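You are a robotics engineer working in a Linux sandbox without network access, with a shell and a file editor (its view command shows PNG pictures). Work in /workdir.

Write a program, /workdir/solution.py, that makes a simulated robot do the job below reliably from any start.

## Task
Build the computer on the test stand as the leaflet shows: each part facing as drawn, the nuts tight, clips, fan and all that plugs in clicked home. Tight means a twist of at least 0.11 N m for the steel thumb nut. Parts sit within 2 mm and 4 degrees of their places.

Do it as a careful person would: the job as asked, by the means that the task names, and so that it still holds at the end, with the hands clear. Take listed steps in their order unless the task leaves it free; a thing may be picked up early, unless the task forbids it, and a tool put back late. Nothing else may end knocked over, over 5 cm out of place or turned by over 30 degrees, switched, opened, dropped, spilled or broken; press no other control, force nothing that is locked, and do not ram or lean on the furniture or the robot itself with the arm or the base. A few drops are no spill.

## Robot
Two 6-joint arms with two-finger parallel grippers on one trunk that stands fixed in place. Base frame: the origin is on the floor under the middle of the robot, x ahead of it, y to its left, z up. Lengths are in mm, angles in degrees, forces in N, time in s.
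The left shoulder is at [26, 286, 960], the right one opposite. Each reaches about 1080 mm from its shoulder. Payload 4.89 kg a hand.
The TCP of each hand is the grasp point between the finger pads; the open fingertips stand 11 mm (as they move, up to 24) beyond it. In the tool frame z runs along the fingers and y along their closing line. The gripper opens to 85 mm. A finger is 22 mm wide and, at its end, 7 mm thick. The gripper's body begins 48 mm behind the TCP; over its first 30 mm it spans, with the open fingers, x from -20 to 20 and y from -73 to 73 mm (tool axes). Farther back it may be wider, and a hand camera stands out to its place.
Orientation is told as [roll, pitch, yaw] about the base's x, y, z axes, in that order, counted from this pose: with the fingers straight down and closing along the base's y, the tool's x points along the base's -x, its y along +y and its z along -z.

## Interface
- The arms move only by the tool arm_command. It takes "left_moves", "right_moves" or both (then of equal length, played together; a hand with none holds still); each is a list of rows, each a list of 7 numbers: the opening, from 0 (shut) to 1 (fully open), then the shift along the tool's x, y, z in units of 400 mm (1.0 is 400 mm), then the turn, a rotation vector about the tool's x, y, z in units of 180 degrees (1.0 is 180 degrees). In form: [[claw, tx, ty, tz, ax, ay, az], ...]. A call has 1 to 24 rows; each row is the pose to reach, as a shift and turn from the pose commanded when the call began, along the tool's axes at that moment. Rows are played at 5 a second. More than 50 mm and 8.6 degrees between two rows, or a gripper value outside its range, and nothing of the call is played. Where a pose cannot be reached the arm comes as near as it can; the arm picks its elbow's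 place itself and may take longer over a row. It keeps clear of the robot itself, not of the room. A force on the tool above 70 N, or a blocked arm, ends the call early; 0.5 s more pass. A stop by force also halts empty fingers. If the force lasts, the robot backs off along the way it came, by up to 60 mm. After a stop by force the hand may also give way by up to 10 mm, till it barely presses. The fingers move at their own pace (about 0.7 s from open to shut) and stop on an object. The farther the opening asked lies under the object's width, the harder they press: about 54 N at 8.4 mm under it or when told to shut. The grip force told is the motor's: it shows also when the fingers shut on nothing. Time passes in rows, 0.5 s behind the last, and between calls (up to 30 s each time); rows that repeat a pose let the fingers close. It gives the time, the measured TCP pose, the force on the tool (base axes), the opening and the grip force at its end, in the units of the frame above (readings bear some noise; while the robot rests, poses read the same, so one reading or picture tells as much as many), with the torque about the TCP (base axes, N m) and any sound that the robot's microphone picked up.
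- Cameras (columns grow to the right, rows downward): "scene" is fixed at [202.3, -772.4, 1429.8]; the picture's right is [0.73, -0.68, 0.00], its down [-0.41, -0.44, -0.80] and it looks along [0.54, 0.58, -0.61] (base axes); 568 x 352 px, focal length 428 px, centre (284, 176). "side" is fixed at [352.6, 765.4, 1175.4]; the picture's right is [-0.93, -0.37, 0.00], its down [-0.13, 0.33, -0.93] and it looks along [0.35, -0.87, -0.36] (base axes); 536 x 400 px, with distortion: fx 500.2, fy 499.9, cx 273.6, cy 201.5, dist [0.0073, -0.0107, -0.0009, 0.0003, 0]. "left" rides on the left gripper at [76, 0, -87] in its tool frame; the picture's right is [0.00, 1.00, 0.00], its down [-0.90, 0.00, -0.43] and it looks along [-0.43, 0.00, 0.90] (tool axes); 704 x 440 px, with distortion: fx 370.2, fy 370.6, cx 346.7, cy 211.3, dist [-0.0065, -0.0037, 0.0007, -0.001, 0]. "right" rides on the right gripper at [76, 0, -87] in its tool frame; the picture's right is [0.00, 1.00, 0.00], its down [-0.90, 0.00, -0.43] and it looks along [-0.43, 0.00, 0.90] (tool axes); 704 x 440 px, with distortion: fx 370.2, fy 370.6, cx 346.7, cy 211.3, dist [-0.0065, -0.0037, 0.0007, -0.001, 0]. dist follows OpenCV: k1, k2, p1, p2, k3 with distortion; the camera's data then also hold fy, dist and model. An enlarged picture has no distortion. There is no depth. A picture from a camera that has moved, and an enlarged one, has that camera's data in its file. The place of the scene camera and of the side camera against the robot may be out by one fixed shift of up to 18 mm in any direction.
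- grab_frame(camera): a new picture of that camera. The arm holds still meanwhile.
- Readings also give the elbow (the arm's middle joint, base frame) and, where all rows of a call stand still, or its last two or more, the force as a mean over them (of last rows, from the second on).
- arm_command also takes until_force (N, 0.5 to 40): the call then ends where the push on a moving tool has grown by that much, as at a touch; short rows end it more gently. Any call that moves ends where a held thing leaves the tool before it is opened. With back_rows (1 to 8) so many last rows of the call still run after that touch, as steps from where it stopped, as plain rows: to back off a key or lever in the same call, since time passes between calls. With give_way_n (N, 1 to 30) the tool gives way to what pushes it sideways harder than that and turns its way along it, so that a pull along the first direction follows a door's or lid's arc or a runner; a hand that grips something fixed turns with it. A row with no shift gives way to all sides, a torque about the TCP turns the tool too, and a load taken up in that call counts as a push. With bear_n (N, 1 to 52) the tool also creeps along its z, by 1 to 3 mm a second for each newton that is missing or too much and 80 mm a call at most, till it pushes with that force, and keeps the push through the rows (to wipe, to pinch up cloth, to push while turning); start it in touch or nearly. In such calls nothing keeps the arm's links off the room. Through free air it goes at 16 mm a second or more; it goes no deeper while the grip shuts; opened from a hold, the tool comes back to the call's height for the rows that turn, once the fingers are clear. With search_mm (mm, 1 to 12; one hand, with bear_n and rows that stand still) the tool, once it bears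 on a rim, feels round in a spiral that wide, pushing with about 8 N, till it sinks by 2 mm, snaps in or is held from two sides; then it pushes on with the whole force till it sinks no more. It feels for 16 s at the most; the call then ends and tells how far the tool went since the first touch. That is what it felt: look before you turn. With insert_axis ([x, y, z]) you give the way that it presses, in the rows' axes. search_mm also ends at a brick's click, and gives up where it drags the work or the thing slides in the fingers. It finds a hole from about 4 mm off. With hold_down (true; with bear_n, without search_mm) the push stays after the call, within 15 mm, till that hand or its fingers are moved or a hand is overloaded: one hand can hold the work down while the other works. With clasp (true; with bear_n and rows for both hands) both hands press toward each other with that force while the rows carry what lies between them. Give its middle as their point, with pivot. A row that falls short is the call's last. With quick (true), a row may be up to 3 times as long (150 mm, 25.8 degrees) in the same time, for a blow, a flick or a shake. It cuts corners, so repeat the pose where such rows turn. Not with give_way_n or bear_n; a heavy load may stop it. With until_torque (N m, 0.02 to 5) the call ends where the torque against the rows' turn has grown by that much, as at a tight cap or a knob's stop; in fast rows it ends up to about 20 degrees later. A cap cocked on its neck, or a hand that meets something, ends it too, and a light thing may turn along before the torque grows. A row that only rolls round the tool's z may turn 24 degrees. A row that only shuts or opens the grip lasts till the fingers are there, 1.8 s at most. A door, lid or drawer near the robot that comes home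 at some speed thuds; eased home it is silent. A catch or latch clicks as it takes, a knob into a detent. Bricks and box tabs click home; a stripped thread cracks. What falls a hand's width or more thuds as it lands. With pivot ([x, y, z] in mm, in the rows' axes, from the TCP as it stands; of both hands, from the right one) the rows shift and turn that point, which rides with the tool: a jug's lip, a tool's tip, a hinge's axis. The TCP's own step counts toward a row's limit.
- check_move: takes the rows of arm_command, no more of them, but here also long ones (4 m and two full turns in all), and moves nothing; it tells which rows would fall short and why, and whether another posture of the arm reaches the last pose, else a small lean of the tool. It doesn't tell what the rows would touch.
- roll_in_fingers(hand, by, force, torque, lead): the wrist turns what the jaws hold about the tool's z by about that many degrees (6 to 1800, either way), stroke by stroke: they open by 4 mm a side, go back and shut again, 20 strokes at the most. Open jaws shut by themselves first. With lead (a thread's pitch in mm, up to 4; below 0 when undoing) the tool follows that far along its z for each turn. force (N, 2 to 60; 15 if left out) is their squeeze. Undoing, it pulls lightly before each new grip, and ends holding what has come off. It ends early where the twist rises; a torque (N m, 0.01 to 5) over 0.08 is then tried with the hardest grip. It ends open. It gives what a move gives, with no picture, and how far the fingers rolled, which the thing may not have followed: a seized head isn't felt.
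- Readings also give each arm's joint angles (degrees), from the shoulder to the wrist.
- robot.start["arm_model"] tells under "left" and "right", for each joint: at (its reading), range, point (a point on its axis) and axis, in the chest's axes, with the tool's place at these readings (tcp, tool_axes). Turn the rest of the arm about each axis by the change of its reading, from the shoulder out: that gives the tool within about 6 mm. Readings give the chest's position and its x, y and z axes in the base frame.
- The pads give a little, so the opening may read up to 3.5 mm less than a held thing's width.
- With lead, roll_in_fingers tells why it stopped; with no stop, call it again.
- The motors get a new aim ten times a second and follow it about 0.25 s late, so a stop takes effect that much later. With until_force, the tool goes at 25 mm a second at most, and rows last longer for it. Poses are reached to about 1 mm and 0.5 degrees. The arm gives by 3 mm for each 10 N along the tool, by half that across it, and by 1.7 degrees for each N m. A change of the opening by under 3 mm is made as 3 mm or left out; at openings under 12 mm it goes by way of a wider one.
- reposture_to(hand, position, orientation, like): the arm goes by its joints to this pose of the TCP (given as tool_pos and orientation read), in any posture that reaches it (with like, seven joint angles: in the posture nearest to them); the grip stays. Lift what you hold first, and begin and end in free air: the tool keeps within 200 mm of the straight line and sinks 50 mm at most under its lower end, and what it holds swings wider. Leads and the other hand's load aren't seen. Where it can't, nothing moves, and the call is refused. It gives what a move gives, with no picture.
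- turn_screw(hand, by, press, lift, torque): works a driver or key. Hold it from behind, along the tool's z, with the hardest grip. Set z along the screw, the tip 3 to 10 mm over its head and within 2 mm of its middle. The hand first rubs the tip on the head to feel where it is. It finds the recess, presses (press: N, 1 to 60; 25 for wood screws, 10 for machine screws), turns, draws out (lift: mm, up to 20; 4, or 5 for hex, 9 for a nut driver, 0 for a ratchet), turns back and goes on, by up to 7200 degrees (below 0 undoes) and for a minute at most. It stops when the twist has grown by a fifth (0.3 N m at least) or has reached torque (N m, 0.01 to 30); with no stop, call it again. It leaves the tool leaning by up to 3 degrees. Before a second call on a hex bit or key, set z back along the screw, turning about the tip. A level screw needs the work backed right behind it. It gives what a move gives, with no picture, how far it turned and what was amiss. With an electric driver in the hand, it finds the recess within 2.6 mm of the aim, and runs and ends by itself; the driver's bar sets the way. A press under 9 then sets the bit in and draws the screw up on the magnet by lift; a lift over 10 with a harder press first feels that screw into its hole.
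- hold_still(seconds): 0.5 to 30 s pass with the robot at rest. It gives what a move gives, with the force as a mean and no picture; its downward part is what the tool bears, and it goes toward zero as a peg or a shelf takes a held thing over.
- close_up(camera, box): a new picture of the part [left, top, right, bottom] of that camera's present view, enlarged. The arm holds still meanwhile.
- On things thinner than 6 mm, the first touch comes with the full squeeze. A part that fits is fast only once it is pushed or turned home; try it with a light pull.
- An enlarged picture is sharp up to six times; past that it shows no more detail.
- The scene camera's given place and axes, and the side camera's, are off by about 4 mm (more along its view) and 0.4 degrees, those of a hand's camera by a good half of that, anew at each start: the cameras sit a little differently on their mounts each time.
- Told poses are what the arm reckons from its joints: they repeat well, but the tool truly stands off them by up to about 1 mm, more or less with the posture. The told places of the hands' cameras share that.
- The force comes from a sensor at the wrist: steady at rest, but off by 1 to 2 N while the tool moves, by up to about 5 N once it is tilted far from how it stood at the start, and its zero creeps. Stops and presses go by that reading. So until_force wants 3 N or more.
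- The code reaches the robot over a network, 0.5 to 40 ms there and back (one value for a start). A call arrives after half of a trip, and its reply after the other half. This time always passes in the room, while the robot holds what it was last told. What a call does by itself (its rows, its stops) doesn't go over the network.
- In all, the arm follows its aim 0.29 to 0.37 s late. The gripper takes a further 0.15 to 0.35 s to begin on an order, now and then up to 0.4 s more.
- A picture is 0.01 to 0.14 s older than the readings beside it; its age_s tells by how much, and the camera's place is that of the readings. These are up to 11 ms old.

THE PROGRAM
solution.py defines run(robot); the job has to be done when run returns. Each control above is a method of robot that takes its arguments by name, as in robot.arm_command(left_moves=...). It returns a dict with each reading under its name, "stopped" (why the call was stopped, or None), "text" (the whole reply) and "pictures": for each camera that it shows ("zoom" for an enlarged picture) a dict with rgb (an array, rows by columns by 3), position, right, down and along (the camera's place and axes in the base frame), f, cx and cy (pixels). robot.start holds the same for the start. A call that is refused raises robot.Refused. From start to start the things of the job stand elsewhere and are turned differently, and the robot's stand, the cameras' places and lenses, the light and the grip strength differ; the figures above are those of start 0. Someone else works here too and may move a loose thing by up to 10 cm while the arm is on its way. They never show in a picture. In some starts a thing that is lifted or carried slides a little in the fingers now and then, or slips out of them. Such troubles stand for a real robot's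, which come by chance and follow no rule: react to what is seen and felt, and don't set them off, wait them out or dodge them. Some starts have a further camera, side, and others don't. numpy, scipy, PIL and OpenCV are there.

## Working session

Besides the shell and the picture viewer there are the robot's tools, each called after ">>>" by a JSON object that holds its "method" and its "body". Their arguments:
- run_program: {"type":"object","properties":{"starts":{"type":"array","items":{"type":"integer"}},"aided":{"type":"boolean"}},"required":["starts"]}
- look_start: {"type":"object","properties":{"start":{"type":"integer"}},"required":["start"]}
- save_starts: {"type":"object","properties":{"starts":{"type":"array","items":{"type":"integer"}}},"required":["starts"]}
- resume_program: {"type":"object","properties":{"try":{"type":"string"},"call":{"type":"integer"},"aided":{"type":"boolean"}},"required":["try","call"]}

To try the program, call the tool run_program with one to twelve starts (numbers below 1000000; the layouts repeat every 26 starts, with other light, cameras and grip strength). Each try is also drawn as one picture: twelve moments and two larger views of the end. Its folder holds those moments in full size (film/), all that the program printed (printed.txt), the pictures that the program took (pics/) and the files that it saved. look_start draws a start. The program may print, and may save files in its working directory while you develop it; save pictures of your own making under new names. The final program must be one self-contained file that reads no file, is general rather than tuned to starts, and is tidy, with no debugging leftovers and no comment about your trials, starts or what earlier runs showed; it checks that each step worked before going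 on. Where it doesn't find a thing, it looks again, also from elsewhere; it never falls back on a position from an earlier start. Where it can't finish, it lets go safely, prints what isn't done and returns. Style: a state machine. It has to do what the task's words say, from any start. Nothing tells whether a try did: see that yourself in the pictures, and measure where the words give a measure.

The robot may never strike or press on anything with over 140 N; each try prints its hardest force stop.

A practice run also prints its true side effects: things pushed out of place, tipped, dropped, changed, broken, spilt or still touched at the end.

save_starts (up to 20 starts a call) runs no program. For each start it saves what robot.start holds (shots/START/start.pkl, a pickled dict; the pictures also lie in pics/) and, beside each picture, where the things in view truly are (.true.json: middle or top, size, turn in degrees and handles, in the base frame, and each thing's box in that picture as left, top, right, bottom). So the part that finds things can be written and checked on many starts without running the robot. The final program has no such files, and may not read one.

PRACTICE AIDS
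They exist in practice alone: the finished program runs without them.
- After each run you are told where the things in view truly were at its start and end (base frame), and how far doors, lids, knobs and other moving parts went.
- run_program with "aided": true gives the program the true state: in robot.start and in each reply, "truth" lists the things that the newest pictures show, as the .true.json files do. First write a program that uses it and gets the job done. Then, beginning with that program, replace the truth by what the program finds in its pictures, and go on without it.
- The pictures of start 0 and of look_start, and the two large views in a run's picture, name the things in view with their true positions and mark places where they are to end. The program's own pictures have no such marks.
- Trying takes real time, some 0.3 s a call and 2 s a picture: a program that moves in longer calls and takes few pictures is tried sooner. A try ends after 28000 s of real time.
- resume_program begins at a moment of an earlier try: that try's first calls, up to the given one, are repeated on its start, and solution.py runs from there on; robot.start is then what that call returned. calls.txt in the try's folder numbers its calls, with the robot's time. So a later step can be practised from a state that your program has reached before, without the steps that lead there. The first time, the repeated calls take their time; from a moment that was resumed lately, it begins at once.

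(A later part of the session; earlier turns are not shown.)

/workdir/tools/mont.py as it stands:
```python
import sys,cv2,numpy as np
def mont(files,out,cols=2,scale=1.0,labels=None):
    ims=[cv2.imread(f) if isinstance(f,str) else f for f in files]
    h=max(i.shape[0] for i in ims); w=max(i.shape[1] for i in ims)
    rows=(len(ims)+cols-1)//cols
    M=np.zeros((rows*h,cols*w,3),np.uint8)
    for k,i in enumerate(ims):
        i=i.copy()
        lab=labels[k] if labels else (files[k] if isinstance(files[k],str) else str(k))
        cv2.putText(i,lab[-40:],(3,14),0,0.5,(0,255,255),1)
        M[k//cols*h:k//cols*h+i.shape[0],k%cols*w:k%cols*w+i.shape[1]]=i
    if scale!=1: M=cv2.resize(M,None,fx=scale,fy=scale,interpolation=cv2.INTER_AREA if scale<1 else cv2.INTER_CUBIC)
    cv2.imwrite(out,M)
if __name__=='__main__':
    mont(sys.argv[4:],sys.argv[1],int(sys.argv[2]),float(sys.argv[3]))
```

>>> {"method": "run_program", "body": {"starts": [0], "aided": true}}

```text
start 0: the program ran to its end; ended at 2 s after 5 calls; force stops 0; side effects: none; picture: runs/003_start0/film.png
truly, at the start (base frame, mm): mainboard middle [836.0, 263.0, 766.0], turned 94.0 degrees; processor middle [699.0, 20.0, 756.0], turned 1.0 degrees; finned cooler middle [685.0, -168.0, 758.0], turned 89.0 degrees; steel thumb nut middle [649.0, 299.0, 745.0], turned 78.0 degrees; steel thumb nut middle [627.0, -105.0, 745.0], turned 45.0 degrees; steel thumb nut middle [637.0, 115.0, 745.0], turned 32.0 degrees; steel thumb nut middle [632.0, -62.0, 745.0], turned 166.0 degrees; storage stick middle [693.0, -298.0, 745.0], turned -86.0 degrees; cooler clip middle [807.0, -142.0, 752.0], turned 101.0 degrees; cooler clip middle [638.0, 160.0, 746.0], turned 169.0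 degrees; cooler fan middle [676.0, -454.0, 747.0], turned 30.0 degrees; desktop memory module middle [890.0, -453.0, 764.0], turned -90.0 degrees; desktop memory module middle [890.0, -491.0, 764.0], turned -90.0 degrees; power module middle [924.0, -538.0, 745.0], turned -109.0 degrees; network card middle [1029.0, -461.0, 744.0], turned -151.0 degrees; graphics card middle [719.0, -553.0, 748.0], turned -20.0 degrees
truly, at the end (base frame, mm): mainboard middle [836.0, 263.0, 766.0], turned 94.0 degrees; processor middle [699.0, 20.0, 756.0], turned 1.0 degrees; finned cooler middle [685.0, -168.0, 758.0], turned 89.0 degrees; steel thumb nut middle [649.0, 299.0, 745.0], turned 78.0 degrees; steel thumb nut middle [627.0, -105.0, 745.0], turned 45.0 degrees; steel thumb nut middle [637.0, 115.0, 745.0], turned 32.0 degrees; steel thumb nut middle [632.0, -62.0, 745.0], turned 166.0 degrees; storage stick middle [693.0, -298.0, 745.0], turned -86.0 degrees; cooler clip middle [807.0, -142.0, 752.0], turned 101.0 degrees; cooler clip middle [638.0, 160.0, 746.0], turned 169.0 degrees; cooler fan middle [676.0, -454.0, 747.0], turned 30.0 degrees; desktop memory module middle [890.0, -453.0, 764.0], turned -90.0 degrees; desktop memory module middle [890.0, -491.0, 764.0], turned -90.0 degrees; power module middle [924.0, -538.0, 745.0], turned -109.0 degrees; network card middle [1029.0, -461.0, 744.0], turned -151.0 degrees; graphics card middle [719.0, -553.0, 748.0], turned -20.0 degrees
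oot_top_z': [734.0, 753.0]}, {'name': 'graphics card', 'centre': [719.0, -553.0, 748.0], 'size': [122.0, 15.0, 58.0], 'yaw': -20.0, 'tilt': 90, 'foot_top_z': [740.0, 755.0]}], 'pictures': {}}
[{'name': 'mainboard', 'centre': [836.0, 263.0, 766.0], 'size': [226.0, 186.0, 30.0], 'yaw': 94.0, 'tilt': 5, 'foot_top_z': [740.0, 792.0]}, {'name': 'processor', 'centre': [699.0, 20.0, 756.0], 'size': [38.0, 38.0, 6.0], 'yaw': 1.0, 'tilt': 0, 'foot_top_z': [753.0, 758.0]}, {'name': 'finned cooler', 'centre': [685.0, -168.0, 758.0], 'size': [108.0, 58.0, 36.0], 'yaw': 89.0, 'tilt': 0, 'foot_top_z': [740.0, 776.0]}, {'name': 'steel thumb nut', 'centre': [649.0, 299.0, 745.0], 'size': [16.0, 16.0, 10.0], 'yaw': 78.0, 'tilt': 0, 'foot_top_z': [740.0, 750.0]}, {'name': 'steel thumb nut', 'centre': [627.0, -105.0, 745.0], 'size': [16.0, 16.0, 10.0], 'yaw': 45.0, 'tilt': 0, 'foot_top_z': [740.0, 750.0]}, {'name': 'steel thumb nut', 'centre': [637.0, 115.0, 745.0], 'size': [16.0, 16.0, 10.0], 'yaw': 32.0, 'tilt': 0, 'foot_top_z': [740.0, 750.0]}, {'name': 'steel thumb nut', 'centre': [632.0, -62.0, 745.0], 'size': [16.0, 16.0, 10.0], 'yaw': 166.0, 'tilt': 0, 'foot_top_z': [740.0, 750.0]}, {'name': 'storage stick', 'centre': [693.0, -298.0, 745.0], 'size': [80.0, 22.0, 10.0], 'yaw': -86.0, 'tilt': 0, 'foot_top_z': [740.0, 750.0]}, {'name': 'cooler clip', 'centre': [807.0, -142.0, 752.0], 'size': [13.0, 13.0, 34.0], 'yaw': 101.0, 'tilt': 90, 'foot_top_z': [746.0, 759.0]}, {'name': 'cooler clip', 'centre': [638.0, 160.0, 746.0], 'size': [13.0, 13.0, 34.0], 'yaw': 169.0, 'tilt': 90, 'foot_top_z': [738.0, 754.0]}, {'name': 'cooler fan', 'centre': [676.0, -454.0, 747.0], 'size': [50.0, 50.0, 15.0], 'yaw': 30.0, 'tilt': 0, 'foot_top_z': [740.0, 755.0]}, {'name': 'desktop memory module', 'centre':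 [890.0, -453.0, 764.0], 'size': [6.0, 133.0, 32.0], 'yaw': -90.0, 'tilt': 0, 'foot_top_z': [748.0, 780.0]}, {'name': 'desktop memory module', 'centre': [890.0, -491.0, 764.0], 'size': [6.0, 133.0, 32.0], 'yaw': -90.0, 'tilt': 0, 'foot_top_z': [748.0, 780.0]}, {'name': 'power module', 'centre': [924.0, -538.0, 745.0], 'size': [11.0, 52.0, 38.0], 'yaw': -109.0, 'tilt': 96, 'foot_top_z': [738.0, 752.0]}, {'name': 'network card', 'centre': [1029.0, -461.0, 744.0], 'size': [72.0, 12.0, 44.0], 'yaw': -151.0, 'tilt': 90, 'foot_top_z': [734.0, 753.0]}, {'name': 'graphics card', 'centre': [719.0, -553.0, 748.0], 'size': [122.0, 15.0, 58.0], 'yaw': -20.0, 'tilt': 90, 'foot_top_z': [740.0, 755.0]}]
```

```bash
cd /workdir; ls -R runs/003_start0; cut -c1-900 runs/003_start0/printed.txt; cat runs/003_start0/calls.txt | cut -c1-300
```

```text
runs/003_start0:
calls.txt
film
film.png
pics
printed.txt
solution.py

runs/003_start0/film:
00_0s.png
01_0s.png
02_0s.png
03_0s.png
04_0s.png
05_0s.png
06_2s.png
07_2s.png
08_2s.png
09_2s.png
10_2s.png
11_2s.png

runs/003_start0/pics:
000_left.json
000_left.png
000_right.json
000_right.png
000_scene.json
000_scene.png
000_side.json
000_side.png
002_right.json
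002_right.png
003_zoom.json
003_zoom.png
004_zoom.json
004_zoom.png
['Refused', 'start']
t: 2.0
left_tool_pos: [580.8, 149.2, 1006.7]
left_orientation: [0.0, 0.0, 0.0]
left_ft_force: [-0.5, 0.4, 0.1]
left_torque: [-0.04, -0.08, 0.0]
left_opening: 85.3
left_grip_force: 0.1
left_joint angles: [14.3, 13.6, 0.0, 94.9, 108.4, 90.0, 14.2]
left_elbow: [155.1, 389.0, 1373.1]
right_tool_pos: [719.7, -130.3, 1079.6]
right_orientation: [-0.1, -24.8, 0.2]
right_ft_force: [1.5, -0.2, 0.7]
right_torque: [-0.05, 0.24, 0.02]
right_opening: 85.3
right_grip_force: 0.1
right_joint angles: [15.1, 19.9, 0.0, 85.0, 128.9, 96.3, 13.6]
right_elbow: [198.0, -375.9, 1360.0]
right joints allow a turn about the tool's z of: [160.0, -180.0]
chest position: [-0.1, 0.0, 959.9]
chest axes: [[1.0, 0.0001, 0.0001], [-0.0001, 1.0, 0.0001], [-0.0001, -0.0001, 1.0]]
['stopped', 'text', 't', 'left_tool_pos', 'left_orientation', 'left_ft_force', 'left_torque', 'left_opening', 'left_grip_force', 'left_joint angles', 'left_elbow', 'right_tool_pos', 'right_orientation', 'right_ft_force', 'right_torque', 'right_opening', 'right_grip_force', 'right_joint angles', 'right_elbow', "right joints allow a turn about the tool's z of", 'chest position', 'chest axes', 'truth', 'pictures'] []
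taken dict_keys(['stopped', 'text', 'taken', 'truth', 'pictures'])
2.20 times; it has an f, cx and cy of its own dict_keys(['stopped', 'text', '2.20 times; it has an f, cx and cy of its own', 'truth', 'pictures']) {'zoom': {'position': array([ 614.6, -129.7, 1126.2]), 'right': array([-0.0041,  1.    , -0.0012]), 'down': array([0.6396, 0.0035, 0.7687]), 'along': array([ 0.7687,  0.0025, -0.6396]), 'f': 815.9, 'cx': 344.1, 'cy': 245.8, 'age_s': 0.023, 'rgb': (442, 704, 3)}}
2.20 times; it has an f, cx and cy of its own dict_keys(['stopped', 'text', '2.20 times; it has an f, cx and cy of its own', 'truth', 'pictures']) {'zoom': {'position': array([ 202.3, -772.4, 1429.8]), 'right': array([ 0.7311, -0.6823,  0.    ]), 'down': array([-0.4129, -0.4424, -0.7961]), 'along': array([ 0.5432,  0.582 , -0.6052]), 'f': 940.7, 'cx': 116.8, 'cy': 332.2, 'age_s': 0.053, 'rgb': (352, 568, 3)}}
{'stopped': None, 'text': 'right hand would fall short: row 2 (row 2: joint 3 at its end (1 is at the shoulder); short by 569.0 mm and 0.0 degrees; no clear posture reaches the last pose from here)', 'right hand would fall short': 'row 2 (row 2: joint 3 at its end (1 is at the shoulder); short by 569.0 mm and 0.0 degrees; no clear posture reaches the last pose from here)', 'truth': [{'name': 'mainboard', 'centre': [836.0, 263.0, 766.0], 'size': [226.0, 186.0, 30.0], 'yaw': 94.0, 'tilt': 5, 'foot_top_z': [740.0, 792.0]}, {'name': 'processor', 'centre': [699.0, 20.0, 756.0], 'size': [38.0, 38.0, 6.0], 'yaw': 1.0, 'tilt': 0, 'foot_top_z': [753.0, 758.0]}, {'name': 'finned cooler', 'centre': [685.0, -168.0, 758.0], 'size': [108.0, 58.0, 36.0], 'yaw': 89.0, 'tilt': 0, 'foot_top_z': [740.0, 776.0]}, {'name': 'steel thumb nut', 'centre': [649.0, 299.0, 745.0], 'size': [16.0, 16.0, 10.0], 'yaw':
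[{'name': 'mainboard', 'centre': [836.0, 263.0, 766.0], 'size': [226.0, 186.0, 30.0], 'yaw': 94.0, 'tilt': 5, 'foot_top_z': [740.0, 792.0]}, {'name': 'processor', 'centre': [699.0, 20.0, 756.0], 'size': [38.0, 38.0, 6.0], 'yaw': 1.0, 'tilt': 0, 'foot_top_z': [753.0, 758.0]}, {'name': 'finned cooler', 'centre': [685.0, -168.0, 758.0], 'size': [108.0, 58.0, 36.0], 'yaw': 89.0, 'tilt': 0, 'foot_top_z': [740.0, 776.0]}, {'name': 'steel thumb nut', 'centre': [649.0, 299.0, 745.0], 'size': [16.0, 16.0, 10.0], 'yaw': 78.0, 'tilt': 0, 'foot_top_z': [740.0, 750.0]}, {'name': 'steel thumb nut', 'centre': [627.0, -105.0, 745.0], 'size': [16.0, 16.0, 10.0], 'yaw': 45.0, 'tilt': 0, 'foot_top_z': [740.0, 750.0]}, {'name': 'steel thumb nut', 'centre': [637.0, 115.0, 745.0], 'size': [16.0, 16.0, 10.0], 'yaw': 32.0, 'tilt': 0, 'foot_top_z': [740.0, 750.0]}, {'name': 'steel thumb nut', 'centre': [632.0, -
1 2.0 s arm_command
2 2.1 s grab_frame
3 2.1 s close_up
4 2.1 s close_up
5 2.2 s check_move
```

View /workdir/runs/003_start0/film.png

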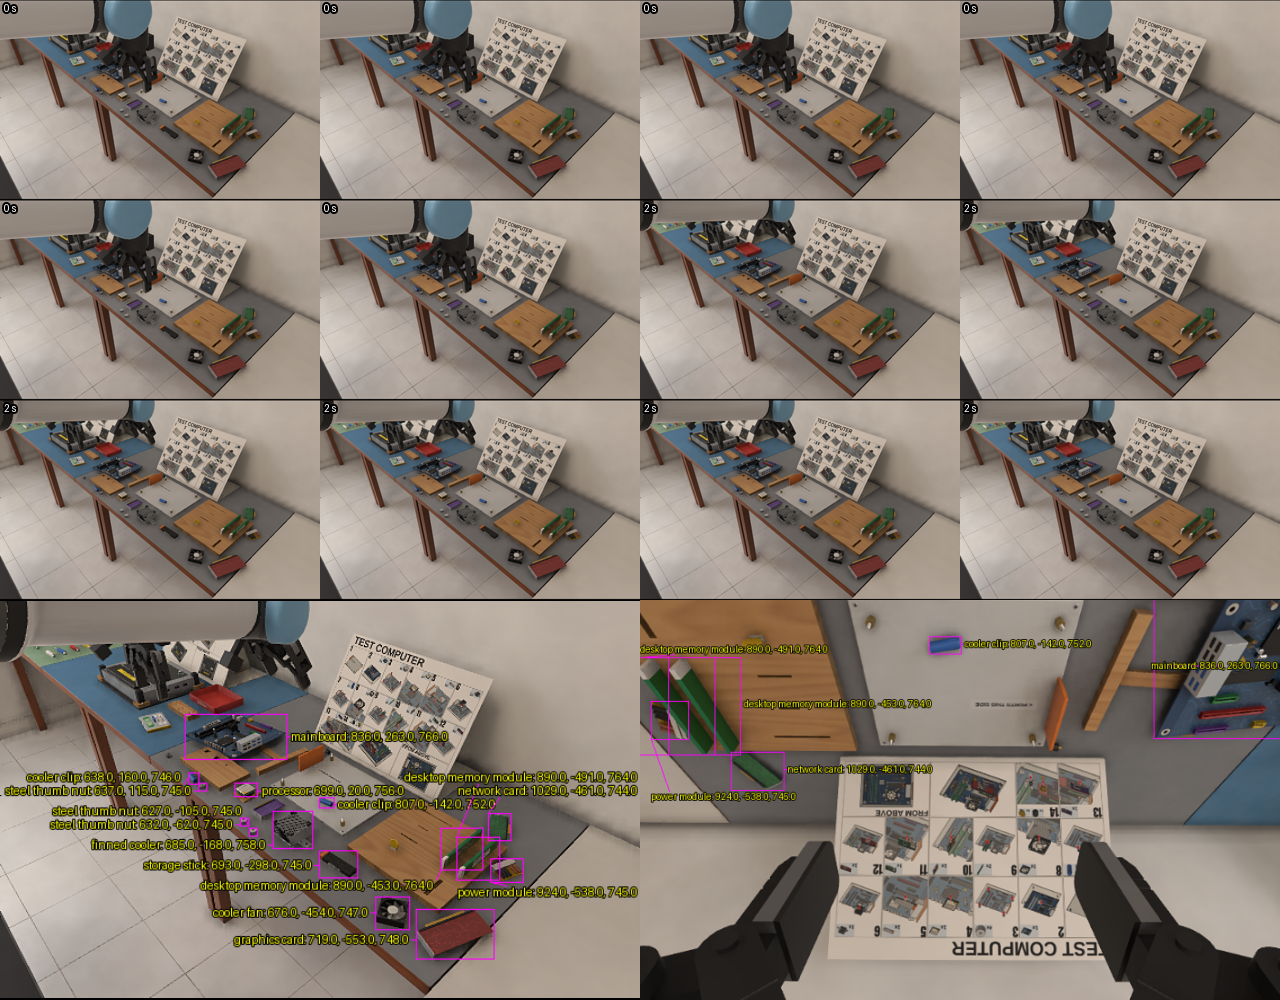

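```bash
cd /workdir; cat > tools/base0.py <<'E'
import numpy as np, cv2, time, sys
from scipy.spatial.transform import Rotation as Rot
R0=np.diag([-1.,1.,-1.])
def rpy2R(o): return Rot.from_euler('xyz',o,degrees=True).as_matrix()@R0
def R2rpy(R): return Rot.from_matrix(R@R0).as_euler('xyz',degrees=True)
class B:
    def __init__(s,robot): s.r=robot; s.st=robot.start
    def pose(s,h): return np.array(s.st[h+'_tool_pos']), rpy2R(s.st[h+'_orientation'])
    def move(s,h,p,R,op=1,**kw):
        p0,R0_=s.pose(h)
        d=R0_.T@(np.array(p)-p0); rv=Rot.from_matrix(R0_.T@R).as_rotvec(degrees=True)
        n=int(max(np.linalg.norm(d)/45,np.linalg.norm(rv)/8))+1
        rows=[[op]+list(d*k/n/400)+list(rv*k/n/180) for k in range(1,n+1)]
        s.st=s.r.arm_command(**{h+'_moves':rows},**kw)
        print(h,s.st[h+'_tool_pos'],s.st[h+'_orientation'],s.st['stopped'])
        return s.st
def project(pic,P):
    d=np.asarray(P,float)-pic['position']
    z=d@pic['along']
    return np.stack([pic['cx']+pic['f']*(d@pic['right'])/z, pic['cy']+pic['f']*(d@pic['down'])/z],-1)
E
cat tools/base0.py > solution.py; cat >> solution.py <<'E'
def run(robot):
    b=B(robot)
    b.move('right',[790,-100,1090],rpy2R([0,-55,0]))
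    r=robot.grab_frame(camera='right')
E
```

```text
(no output)
```

>>> {"method": "run_program", "body": {"starts": [0]}}

```text
start 0: the program ran to its end; ended at 3 s after 2 calls; force stops 0; side effects: none; picture: runs/004_start0/film.png
truly, at the start (base frame, mm): mainboard middle [836.0, 263.0, 766.0], turned 94.0 degrees; processor middle [699.0, 20.0, 756.0], turned 1.0 degrees; finned cooler middle [685.0, -168.0, 758.0], turned 89.0 degrees; steel thumb nut middle [649.0, 299.0, 745.0], turned 78.0 degrees; steel thumb nut middle [627.0, -105.0, 745.0], turned 45.0 degrees; steel thumb nut middle [637.0, 115.0, 745.0], turned 32.0 degrees; steel thumb nut middle [632.0, -62.0, 745.0], turned 166.0 degrees; storage stick middle [693.0, -298.0, 745.0], turned -86.0 degrees; cooler clip middle [807.0, -142.0, 752.0], turned 101.0 degrees; cooler clip middle [638.0, 160.0, 746.0], turned 169.0 degrees; cooler fan middle [676.0, -454.0, 747.0], turned 30.0 degrees; desktop memory module middle [890.0, -453.0, 764.0], turned -90.0 degrees; desktop memory module middle [890.0, -491.0, 764.0], turned -90.0 degrees; power module middle [924.0, -538.0, 745.0], turned -109.0 degrees; network card middle [1029.0, -461.0, 744.0], turned -151.0 degrees; graphics card middle [719.0, -553.0, 748.0], turned -20.0 degrees
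truly, at the end (base frame, mm): mainboard middle [836.0, 263.0, 766.0], turned 94.0 degrees; processor middle [699.0, 20.0, 756.0], turned 1.0 degrees; finned cooler middle [685.0, -168.0, 758.0], turned 89.0 degrees; steel thumb nut middle [649.0, 299.0, 745.0], turned 78.0 degrees; steel thumb nut middle [627.0, -105.0, 745.0], turned 45.0 degrees; steel thumb nut middle [637.0, 115.0, 745.0], turned 32.0 degrees; steel thumb nut middle [632.0, -62.0, 745.0], turned 166.0 degrees; storage stick middle [693.0, -298.0, 745.0], turned -86.0 degrees; cooler clip middle [807.0, -142.0, 752.0], turned 101.0 degrees; cooler clip middle [638.0, 160.0, 746.0], turned 169.0 degrees; cooler fan middle [676.0, -454.0, 747.0], turned 30.0 degrees; desktop memory module middle [890.0, -453.0, 764.0], turned -90.0 degrees; desktop memory module middle [890.0, -491.0, 764.0], turned -90.0 degrees; power module middle [924.0, -538.0, 745.0], turned -109.0 degrees; network card middle [1029.0, -461.0, 744.0], turned -151.0 degrees; graphics card middle [719.0, -553.0, 748.0], turned -20.0 degrees
right [790.4, -100.6, 1089.5] [0.0, -54.9, -0.2] None
```

View /workdir/runs/004_start0/pics/002_right.png

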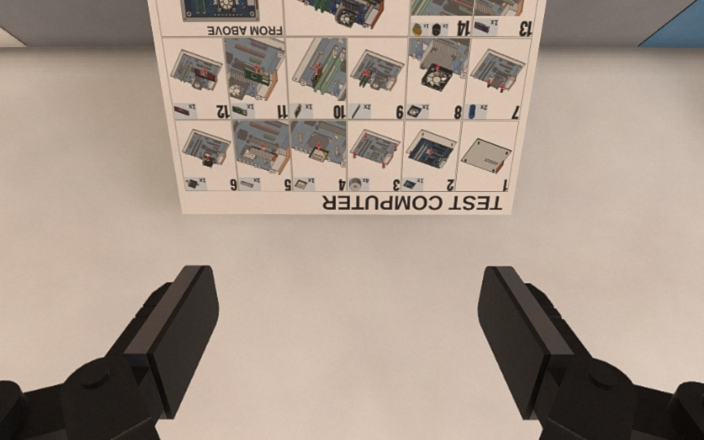

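```bash
cd /workdir; cat tools/base0.py > solution.py; cat >> solution.py <<'E'
def run(robot):
    b=B(robot)
    b.move('right',[790,-100,1090],rpy2R([0,-55,0]))
    for y0 in (110,30):
        for x0 in (400,288,172):
            r=robot.close_up(camera='right',box=[x0,y0,x0+135,y0+88])
    b.move('right',[790,-100,1040],rpy2R([0,-40,0]))
    r=robot.grab_frame(camera='right')
    for x0 in (400,270,150):
        r=robot.close_up(camera='right',box=[x0,5,x0+160,5+100])
E
```

```text
(no output)
```

>>> {"method": "run_program", "body": {"starts": [0]}}

```text
start 0: the program ran to its end; ended at 5 s after 12 calls; force stops 0; side effects: none; picture: runs/005_start0/film.png
truly, at the start (base frame, mm): mainboard middle [836.0, 263.0, 766.0], turned 94.0 degrees; processor middle [699.0, 20.0, 756.0], turned 1.0 degrees; finned cooler middle [685.0, -168.0, 758.0], turned 89.0 degrees; steel thumb nut middle [649.0, 299.0, 745.0], turned 78.0 degrees; steel thumb nut middle [627.0, -105.0, 745.0], turned 45.0 degrees; steel thumb nut middle [637.0, 115.0, 745.0], turned 32.0 degrees; steel thumb nut middle [632.0, -62.0, 745.0], turned 166.0 degrees; storage stick middle [693.0, -298.0, 745.0], turned -86.0 degrees; cooler clip middle [807.0, -142.0, 752.0], turned 101.0 degrees; cooler clip middle [638.0, 160.0, 746.0], turned 169.0 degrees; cooler fan middle [676.0, -454.0, 747.0], turned 30.0 degrees; desktop memory module middle [890.0, -453.0, 764.0], turned -90.0 degrees; desktop memory module middle [890.0, -491.0, 764.0], turned -90.0 degrees; power module middle [924.0, -538.0, 745.0], turned -109.0 degrees; network card middle [1029.0, -461.0, 744.0], turned -151.0 degrees; graphics card middle [719.0, -553.0, 748.0], turned -20.0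 degrees
truly, at the end (base frame, mm): mainboard middle [836.0, 263.0, 766.0], turned 94.0 degrees; processor middle [699.0, 20.0, 756.0], turned 1.0 degrees; finned cooler middle [685.0, -168.0, 758.0], turned 89.0 degrees; steel thumb nut middle [649.0, 299.0, 745.0], turned 78.0 degrees; steel thumb nut middle [627.0, -105.0, 745.0], turned 45.0 degrees; steel thumb nut middle [637.0, 115.0, 745.0], turned 32.0 degrees; steel thumb nut middle [632.0, -62.0, 745.0], turned 166.0 degrees; storage stick middle [693.0, -298.0, 745.0], turned -86.0 degrees; cooler clip middle [807.0, -142.0, 752.0], turned 101.0 degrees; cooler clip middle [638.0, 160.0, 746.0], turned 169.0 degrees; cooler fan middle [676.0, -454.0, 747.0], turned 30.0 degrees; desktop memory module middle [890.0, -453.0, 764.0], turned -90.0 degrees; desktop memory module middle [890.0, -491.0, 764.0], turned -90.0 degrees; power module middle [924.0, -538.0, 745.0], turned -109.0 degrees; network card middle [1029.0, -461.0, 744.0], turned -151.0 degrees; graphics card middle [719.0, -553.0, 748.0], turned -20.0 degrees
right [790.4, -100.6, 1089.5] [0.0, -54.9, -0.2] None
right [789.4, -99.4, 1041.0] [-0.3, -40.2, 0.3] None
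```

```bash
cd /workdir; ls runs/005_start0/pics; python3 - <<'E'
import cv2,glob,sys
sys.path.insert(0,'tools')
from mont import mont
f=sorted(glob.glob('runs/005_start0/pics/*zoom.png'))
ims=[cv2.rotate(cv2.imread(x),cv2.ROTATE_180) for x in f]
mont(ims[:3],'v/a.png',3,1,['']*3)
mont(ims[3:6],'v/b.png',3,1,['']*3)
mont(ims[6:9],'v/c.png',3,1,['']*3)
E
```

```text
000_left.json
000_left.png
000_right.json
000_right.png
000_scene.json
000_scene.png
000_side.json
000_side.png
002_zoom.json
002_zoom.png
003_zoom.json
003_zoom.png
004_zoom.json
004_zoom.png
005_zoom.json
005_zoom.png
006_zoom.json
006_zoom.png
007_zoom.json
007_zoom.png
010_right.json
010_right.png
011_zoom.json
011_zoom.png
012_zoom.json
012_zoom.png
013_zoom.json
013_zoom.png
```

View /workdir/v/a.png

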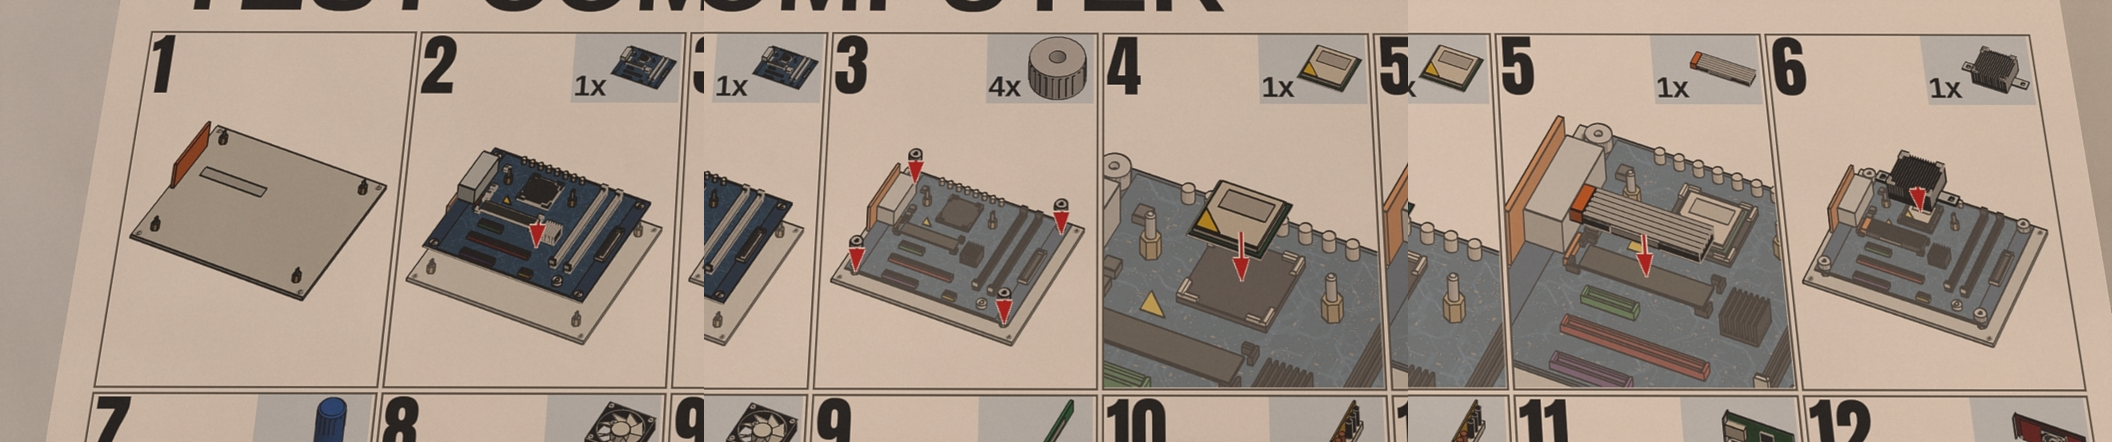

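View /workdir/v/b.png

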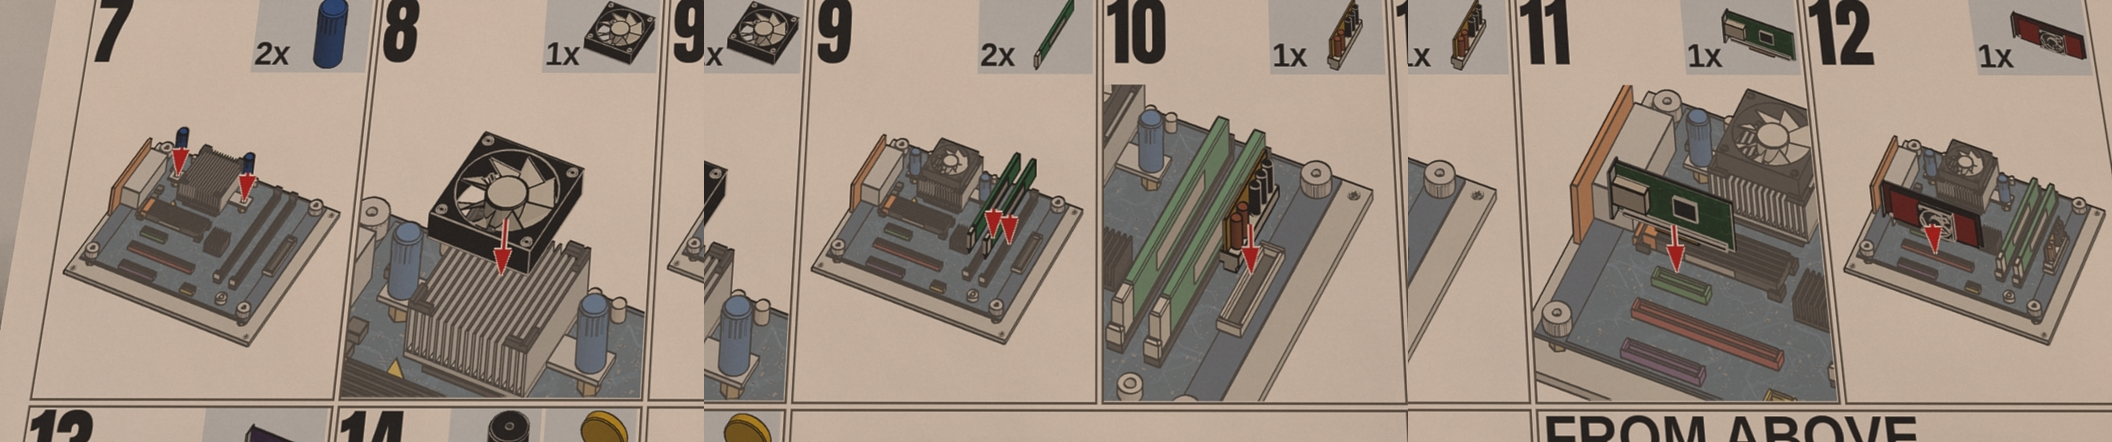

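View /workdir/v/c.png

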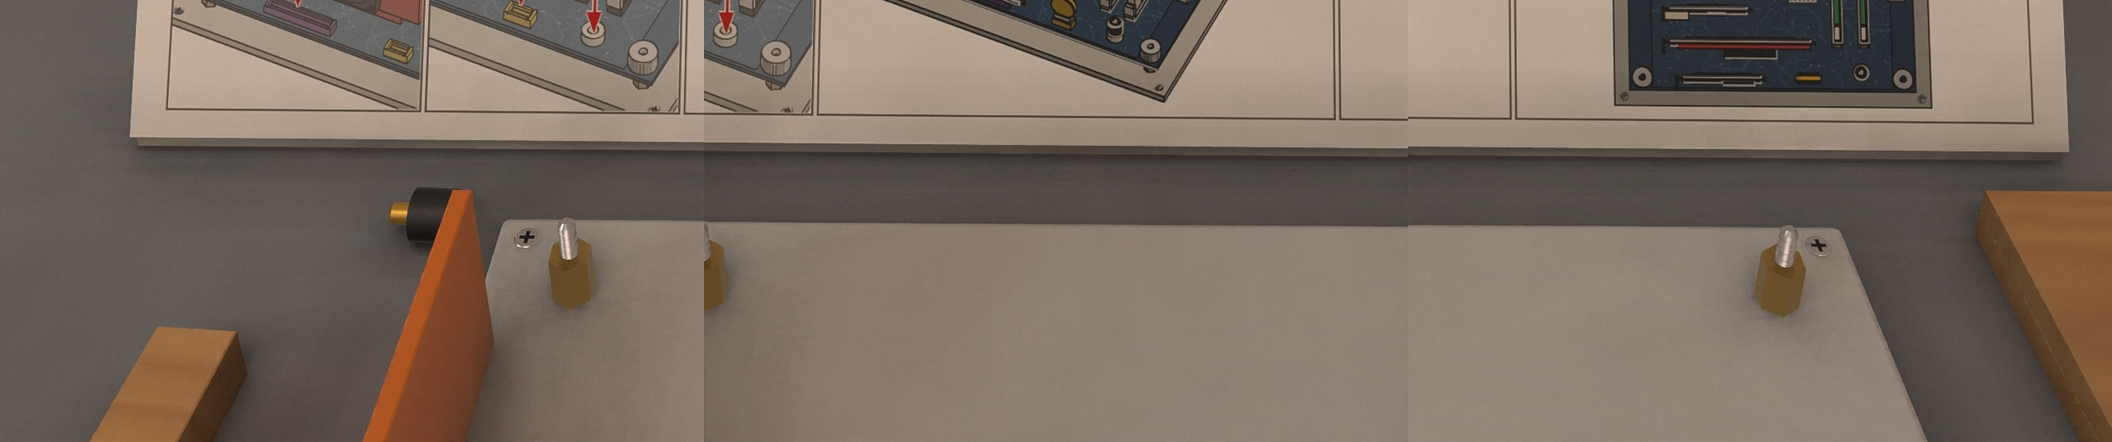

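```bash
cd /workdir; cat tools/base0.py > solution.py; cat >> solution.py <<'E'
def run(robot):
    b=B(robot)
    b.move('right',[790,-100,1040],rpy2R([0,-40,0]))
    r=robot.grab_frame(camera='right')
    for x0 in (420,280,150):
        r=robot.close_up(camera='right',box=[x0,72,x0+160,72+100])
    r=robot.close_up(camera='right',box=[160,75,160+128,75+80])
E
```

```text
(no output)
```

>>> {"method": "run_program", "body": {"starts": [0,3]}}

```text
start 0: the program ran to its end; ended at 2 s after 6 calls; force stops 0; side effects: none; picture: runs/006_start0/film.png
truly, at the start (base frame, mm): mainboard middle [836.0, 263.0, 766.0], turned 94.0 degrees; processor middle [699.0, 20.0, 756.0], turned 1.0 degrees; finned cooler middle [685.0, -168.0, 758.0], turned 89.0 degrees; steel thumb nut middle [649.0, 299.0, 745.0], turned 78.0 degrees; steel thumb nut middle [627.0, -105.0, 745.0], turned 45.0 degrees; steel thumb nut middle [637.0, 115.0, 745.0], turned 32.0 degrees; steel thumb nut middle [632.0, -62.0, 745.0], turned 166.0 degrees; storage stick middle [693.0, -298.0, 745.0], turned -86.0 degrees; cooler clip middle [807.0, -142.0, 752.0], turned 101.0 degrees; cooler clip middle [638.0, 160.0, 746.0], turned 169.0 degrees; cooler fan middle [676.0, -454.0, 747.0], turned 30.0 degrees; desktop memory module middle [890.0, -453.0, 764.0], turned -90.0 degrees; desktop memory module middle [890.0, -491.0, 764.0], turned -90.0 degrees; power module middle [924.0, -538.0, 745.0], turned -109.0 degrees; network card middle [1029.0, -461.0, 744.0], turned -151.0 degrees; graphics card middle [719.0, -553.0, 748.0], turned -20.0 degrees
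truly, at the end (base frame, mm): mainboard middle [836.0, 263.0, 766.0], turned 94.0 degrees; processor middle [699.0, 20.0, 756.0], turned 1.0 degrees; finned cooler middle [685.0, -168.0, 758.0], turned 89.0 degrees; steel thumb nut middle [649.0, 299.0, 745.0], turned 78.0 degrees; steel thumb nut middle [627.0, -105.0, 745.0], turned 45.0 degrees; steel thumb nut middle [637.0, 115.0, 745.0], turned 32.0 degrees; steel thumb nut middle [632.0, -62.0, 745.0], turned 166.0 degrees; storage stick middle [693.0, -298.0, 745.0], turned -86.0 degrees; cooler clip middle [807.0, -142.0, 752.0], turned 101.0 degrees; cooler clip middle [638.0, 160.0, 746.0], turned 169.0 degrees; cooler fan middle [676.0, -454.0, 747.0], turned 30.0 degrees; desktop memory module middle [890.0, -453.0, 764.0], turned -90.0 degrees; desktop memory module middle [890.0, -491.0, 764.0], turned -90.0 degrees; power module middle [924.0, -538.0, 745.0], turned -109.0 degrees; network card middle [1029.0, -461.0, 744.0], turned -151.0 degrees; graphics card middle [719.0, -553.0, 748.0], turned -20.0 degrees
right [789.5, -100.1, 1039.6] [-0.1, -39.5, -0.1] None

start 3: the program ran to its end; ended at 2 s after 6 calls; force stops 0; side effects: none; picture: runs/006_start3/film.png
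truly, at the start (base frame, mm): mainboard middle [883.0, 263.0, 766.0], turned -180.0 degrees; processor middle [697.0, -3.0, 756.0], turned 5.0 degrees; finned cooler middle [693.0, -106.0, 758.0], turned -92.0 degrees; steel thumb nut middle [767.0, 75.0, 747.0], turned -75.0 degrees; steel thumb nut middle [842.0, -42.0, 751.0], turned 102.0 degrees; steel thumb nut middle [909.0, -99.0, 751.0], turned 5.0 degrees; steel thumb nut middle [735.0, 289.0, 745.0], turned 105.0 degrees; storage stick middle [680.0, -366.0, 745.0], turned 91.0 degrees; cooler clip middle [685.0, 295.0, 746.0], turned 61.0 degrees; cooler clip middle [830.0, 40.0, 746.0], turned -111.0 degrees; cooler fan middle [682.0, -245.0, 747.0], turned 139.0 degrees; desktop memory module middle [890.0, -453.0, 764.0], turned -90.0 degrees; desktop memory module middle [890.0, -491.0, 764.0], turned -90.0 degrees; power module middle [652.0, -366.0, 749.0], turned -179.0 degrees; network card middle [807.0, -175.0, 750.0], turned -136.0 degrees; graphics card middle [855.0, -577.0, 748.0], turned -27.0 degrees
truly, at the end (base frame, mm): mainboard middle [883.0, 263.0, 766.0], turned -180.0 degrees; processor middle [697.0, -3.0, 756.0], turned 5.0 degrees; finned cooler middle [693.0, -106.0, 758.0], turned -92.0 degrees; steel thumb nut middle [767.0, 75.0, 747.0], turned -75.0 degrees; steel thumb nut middle [842.0, -42.0, 751.0], turned 102.0 degrees; steel thumb nut middle [909.0, -99.0, 751.0], turned 5.0 degrees; steel thumb nut middle [735.0, 289.0, 745.0], turned 105.0 degrees; storage stick middle [680.0, -366.0, 745.0], turned 91.0 degrees; cooler clip middle [685.0, 295.0, 746.0], turned 61.0 degrees; cooler clip middle [830.0, 40.0, 746.0], turned -111.0 degrees; cooler fan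 middle [682.0, -245.0, 747.0], turned 139.0 degrees; desktop memory module middle [890.0, -453.0, 764.0], turned -90.0 degrees; desktop memory module middle [890.0, -491.0, 764.0], turned -90.0 degrees; power module middle [652.0, -366.0, 749.0], turned -179.0 degrees; network card middle [807.0, -175.0, 750.0], turned -136.0 degrees; graphics card middle [855.0, -577.0, 748.0], turned -27.0 degrees
right [789.4, -99.8, 1040.4] [-0.1, -40.0, 0.1] None
```

```bash
cd /workdir; ls runs; python3 - <<'E'
import cv2,glob,sys
sys.path.insert(0,'tools')
from mont import mont
f=sorted(glob.glob('runs/006_start0/pics/*zoom.png'))
ims=[cv2.rotate(cv2.imread(x),cv2.ROTATE_180) for x in f]
mont(ims[:4],'v/a.png',2,1.4,['']*4)
E
```

```text
003_start0
004_start0
005_start0
006_start0
006_start3
```

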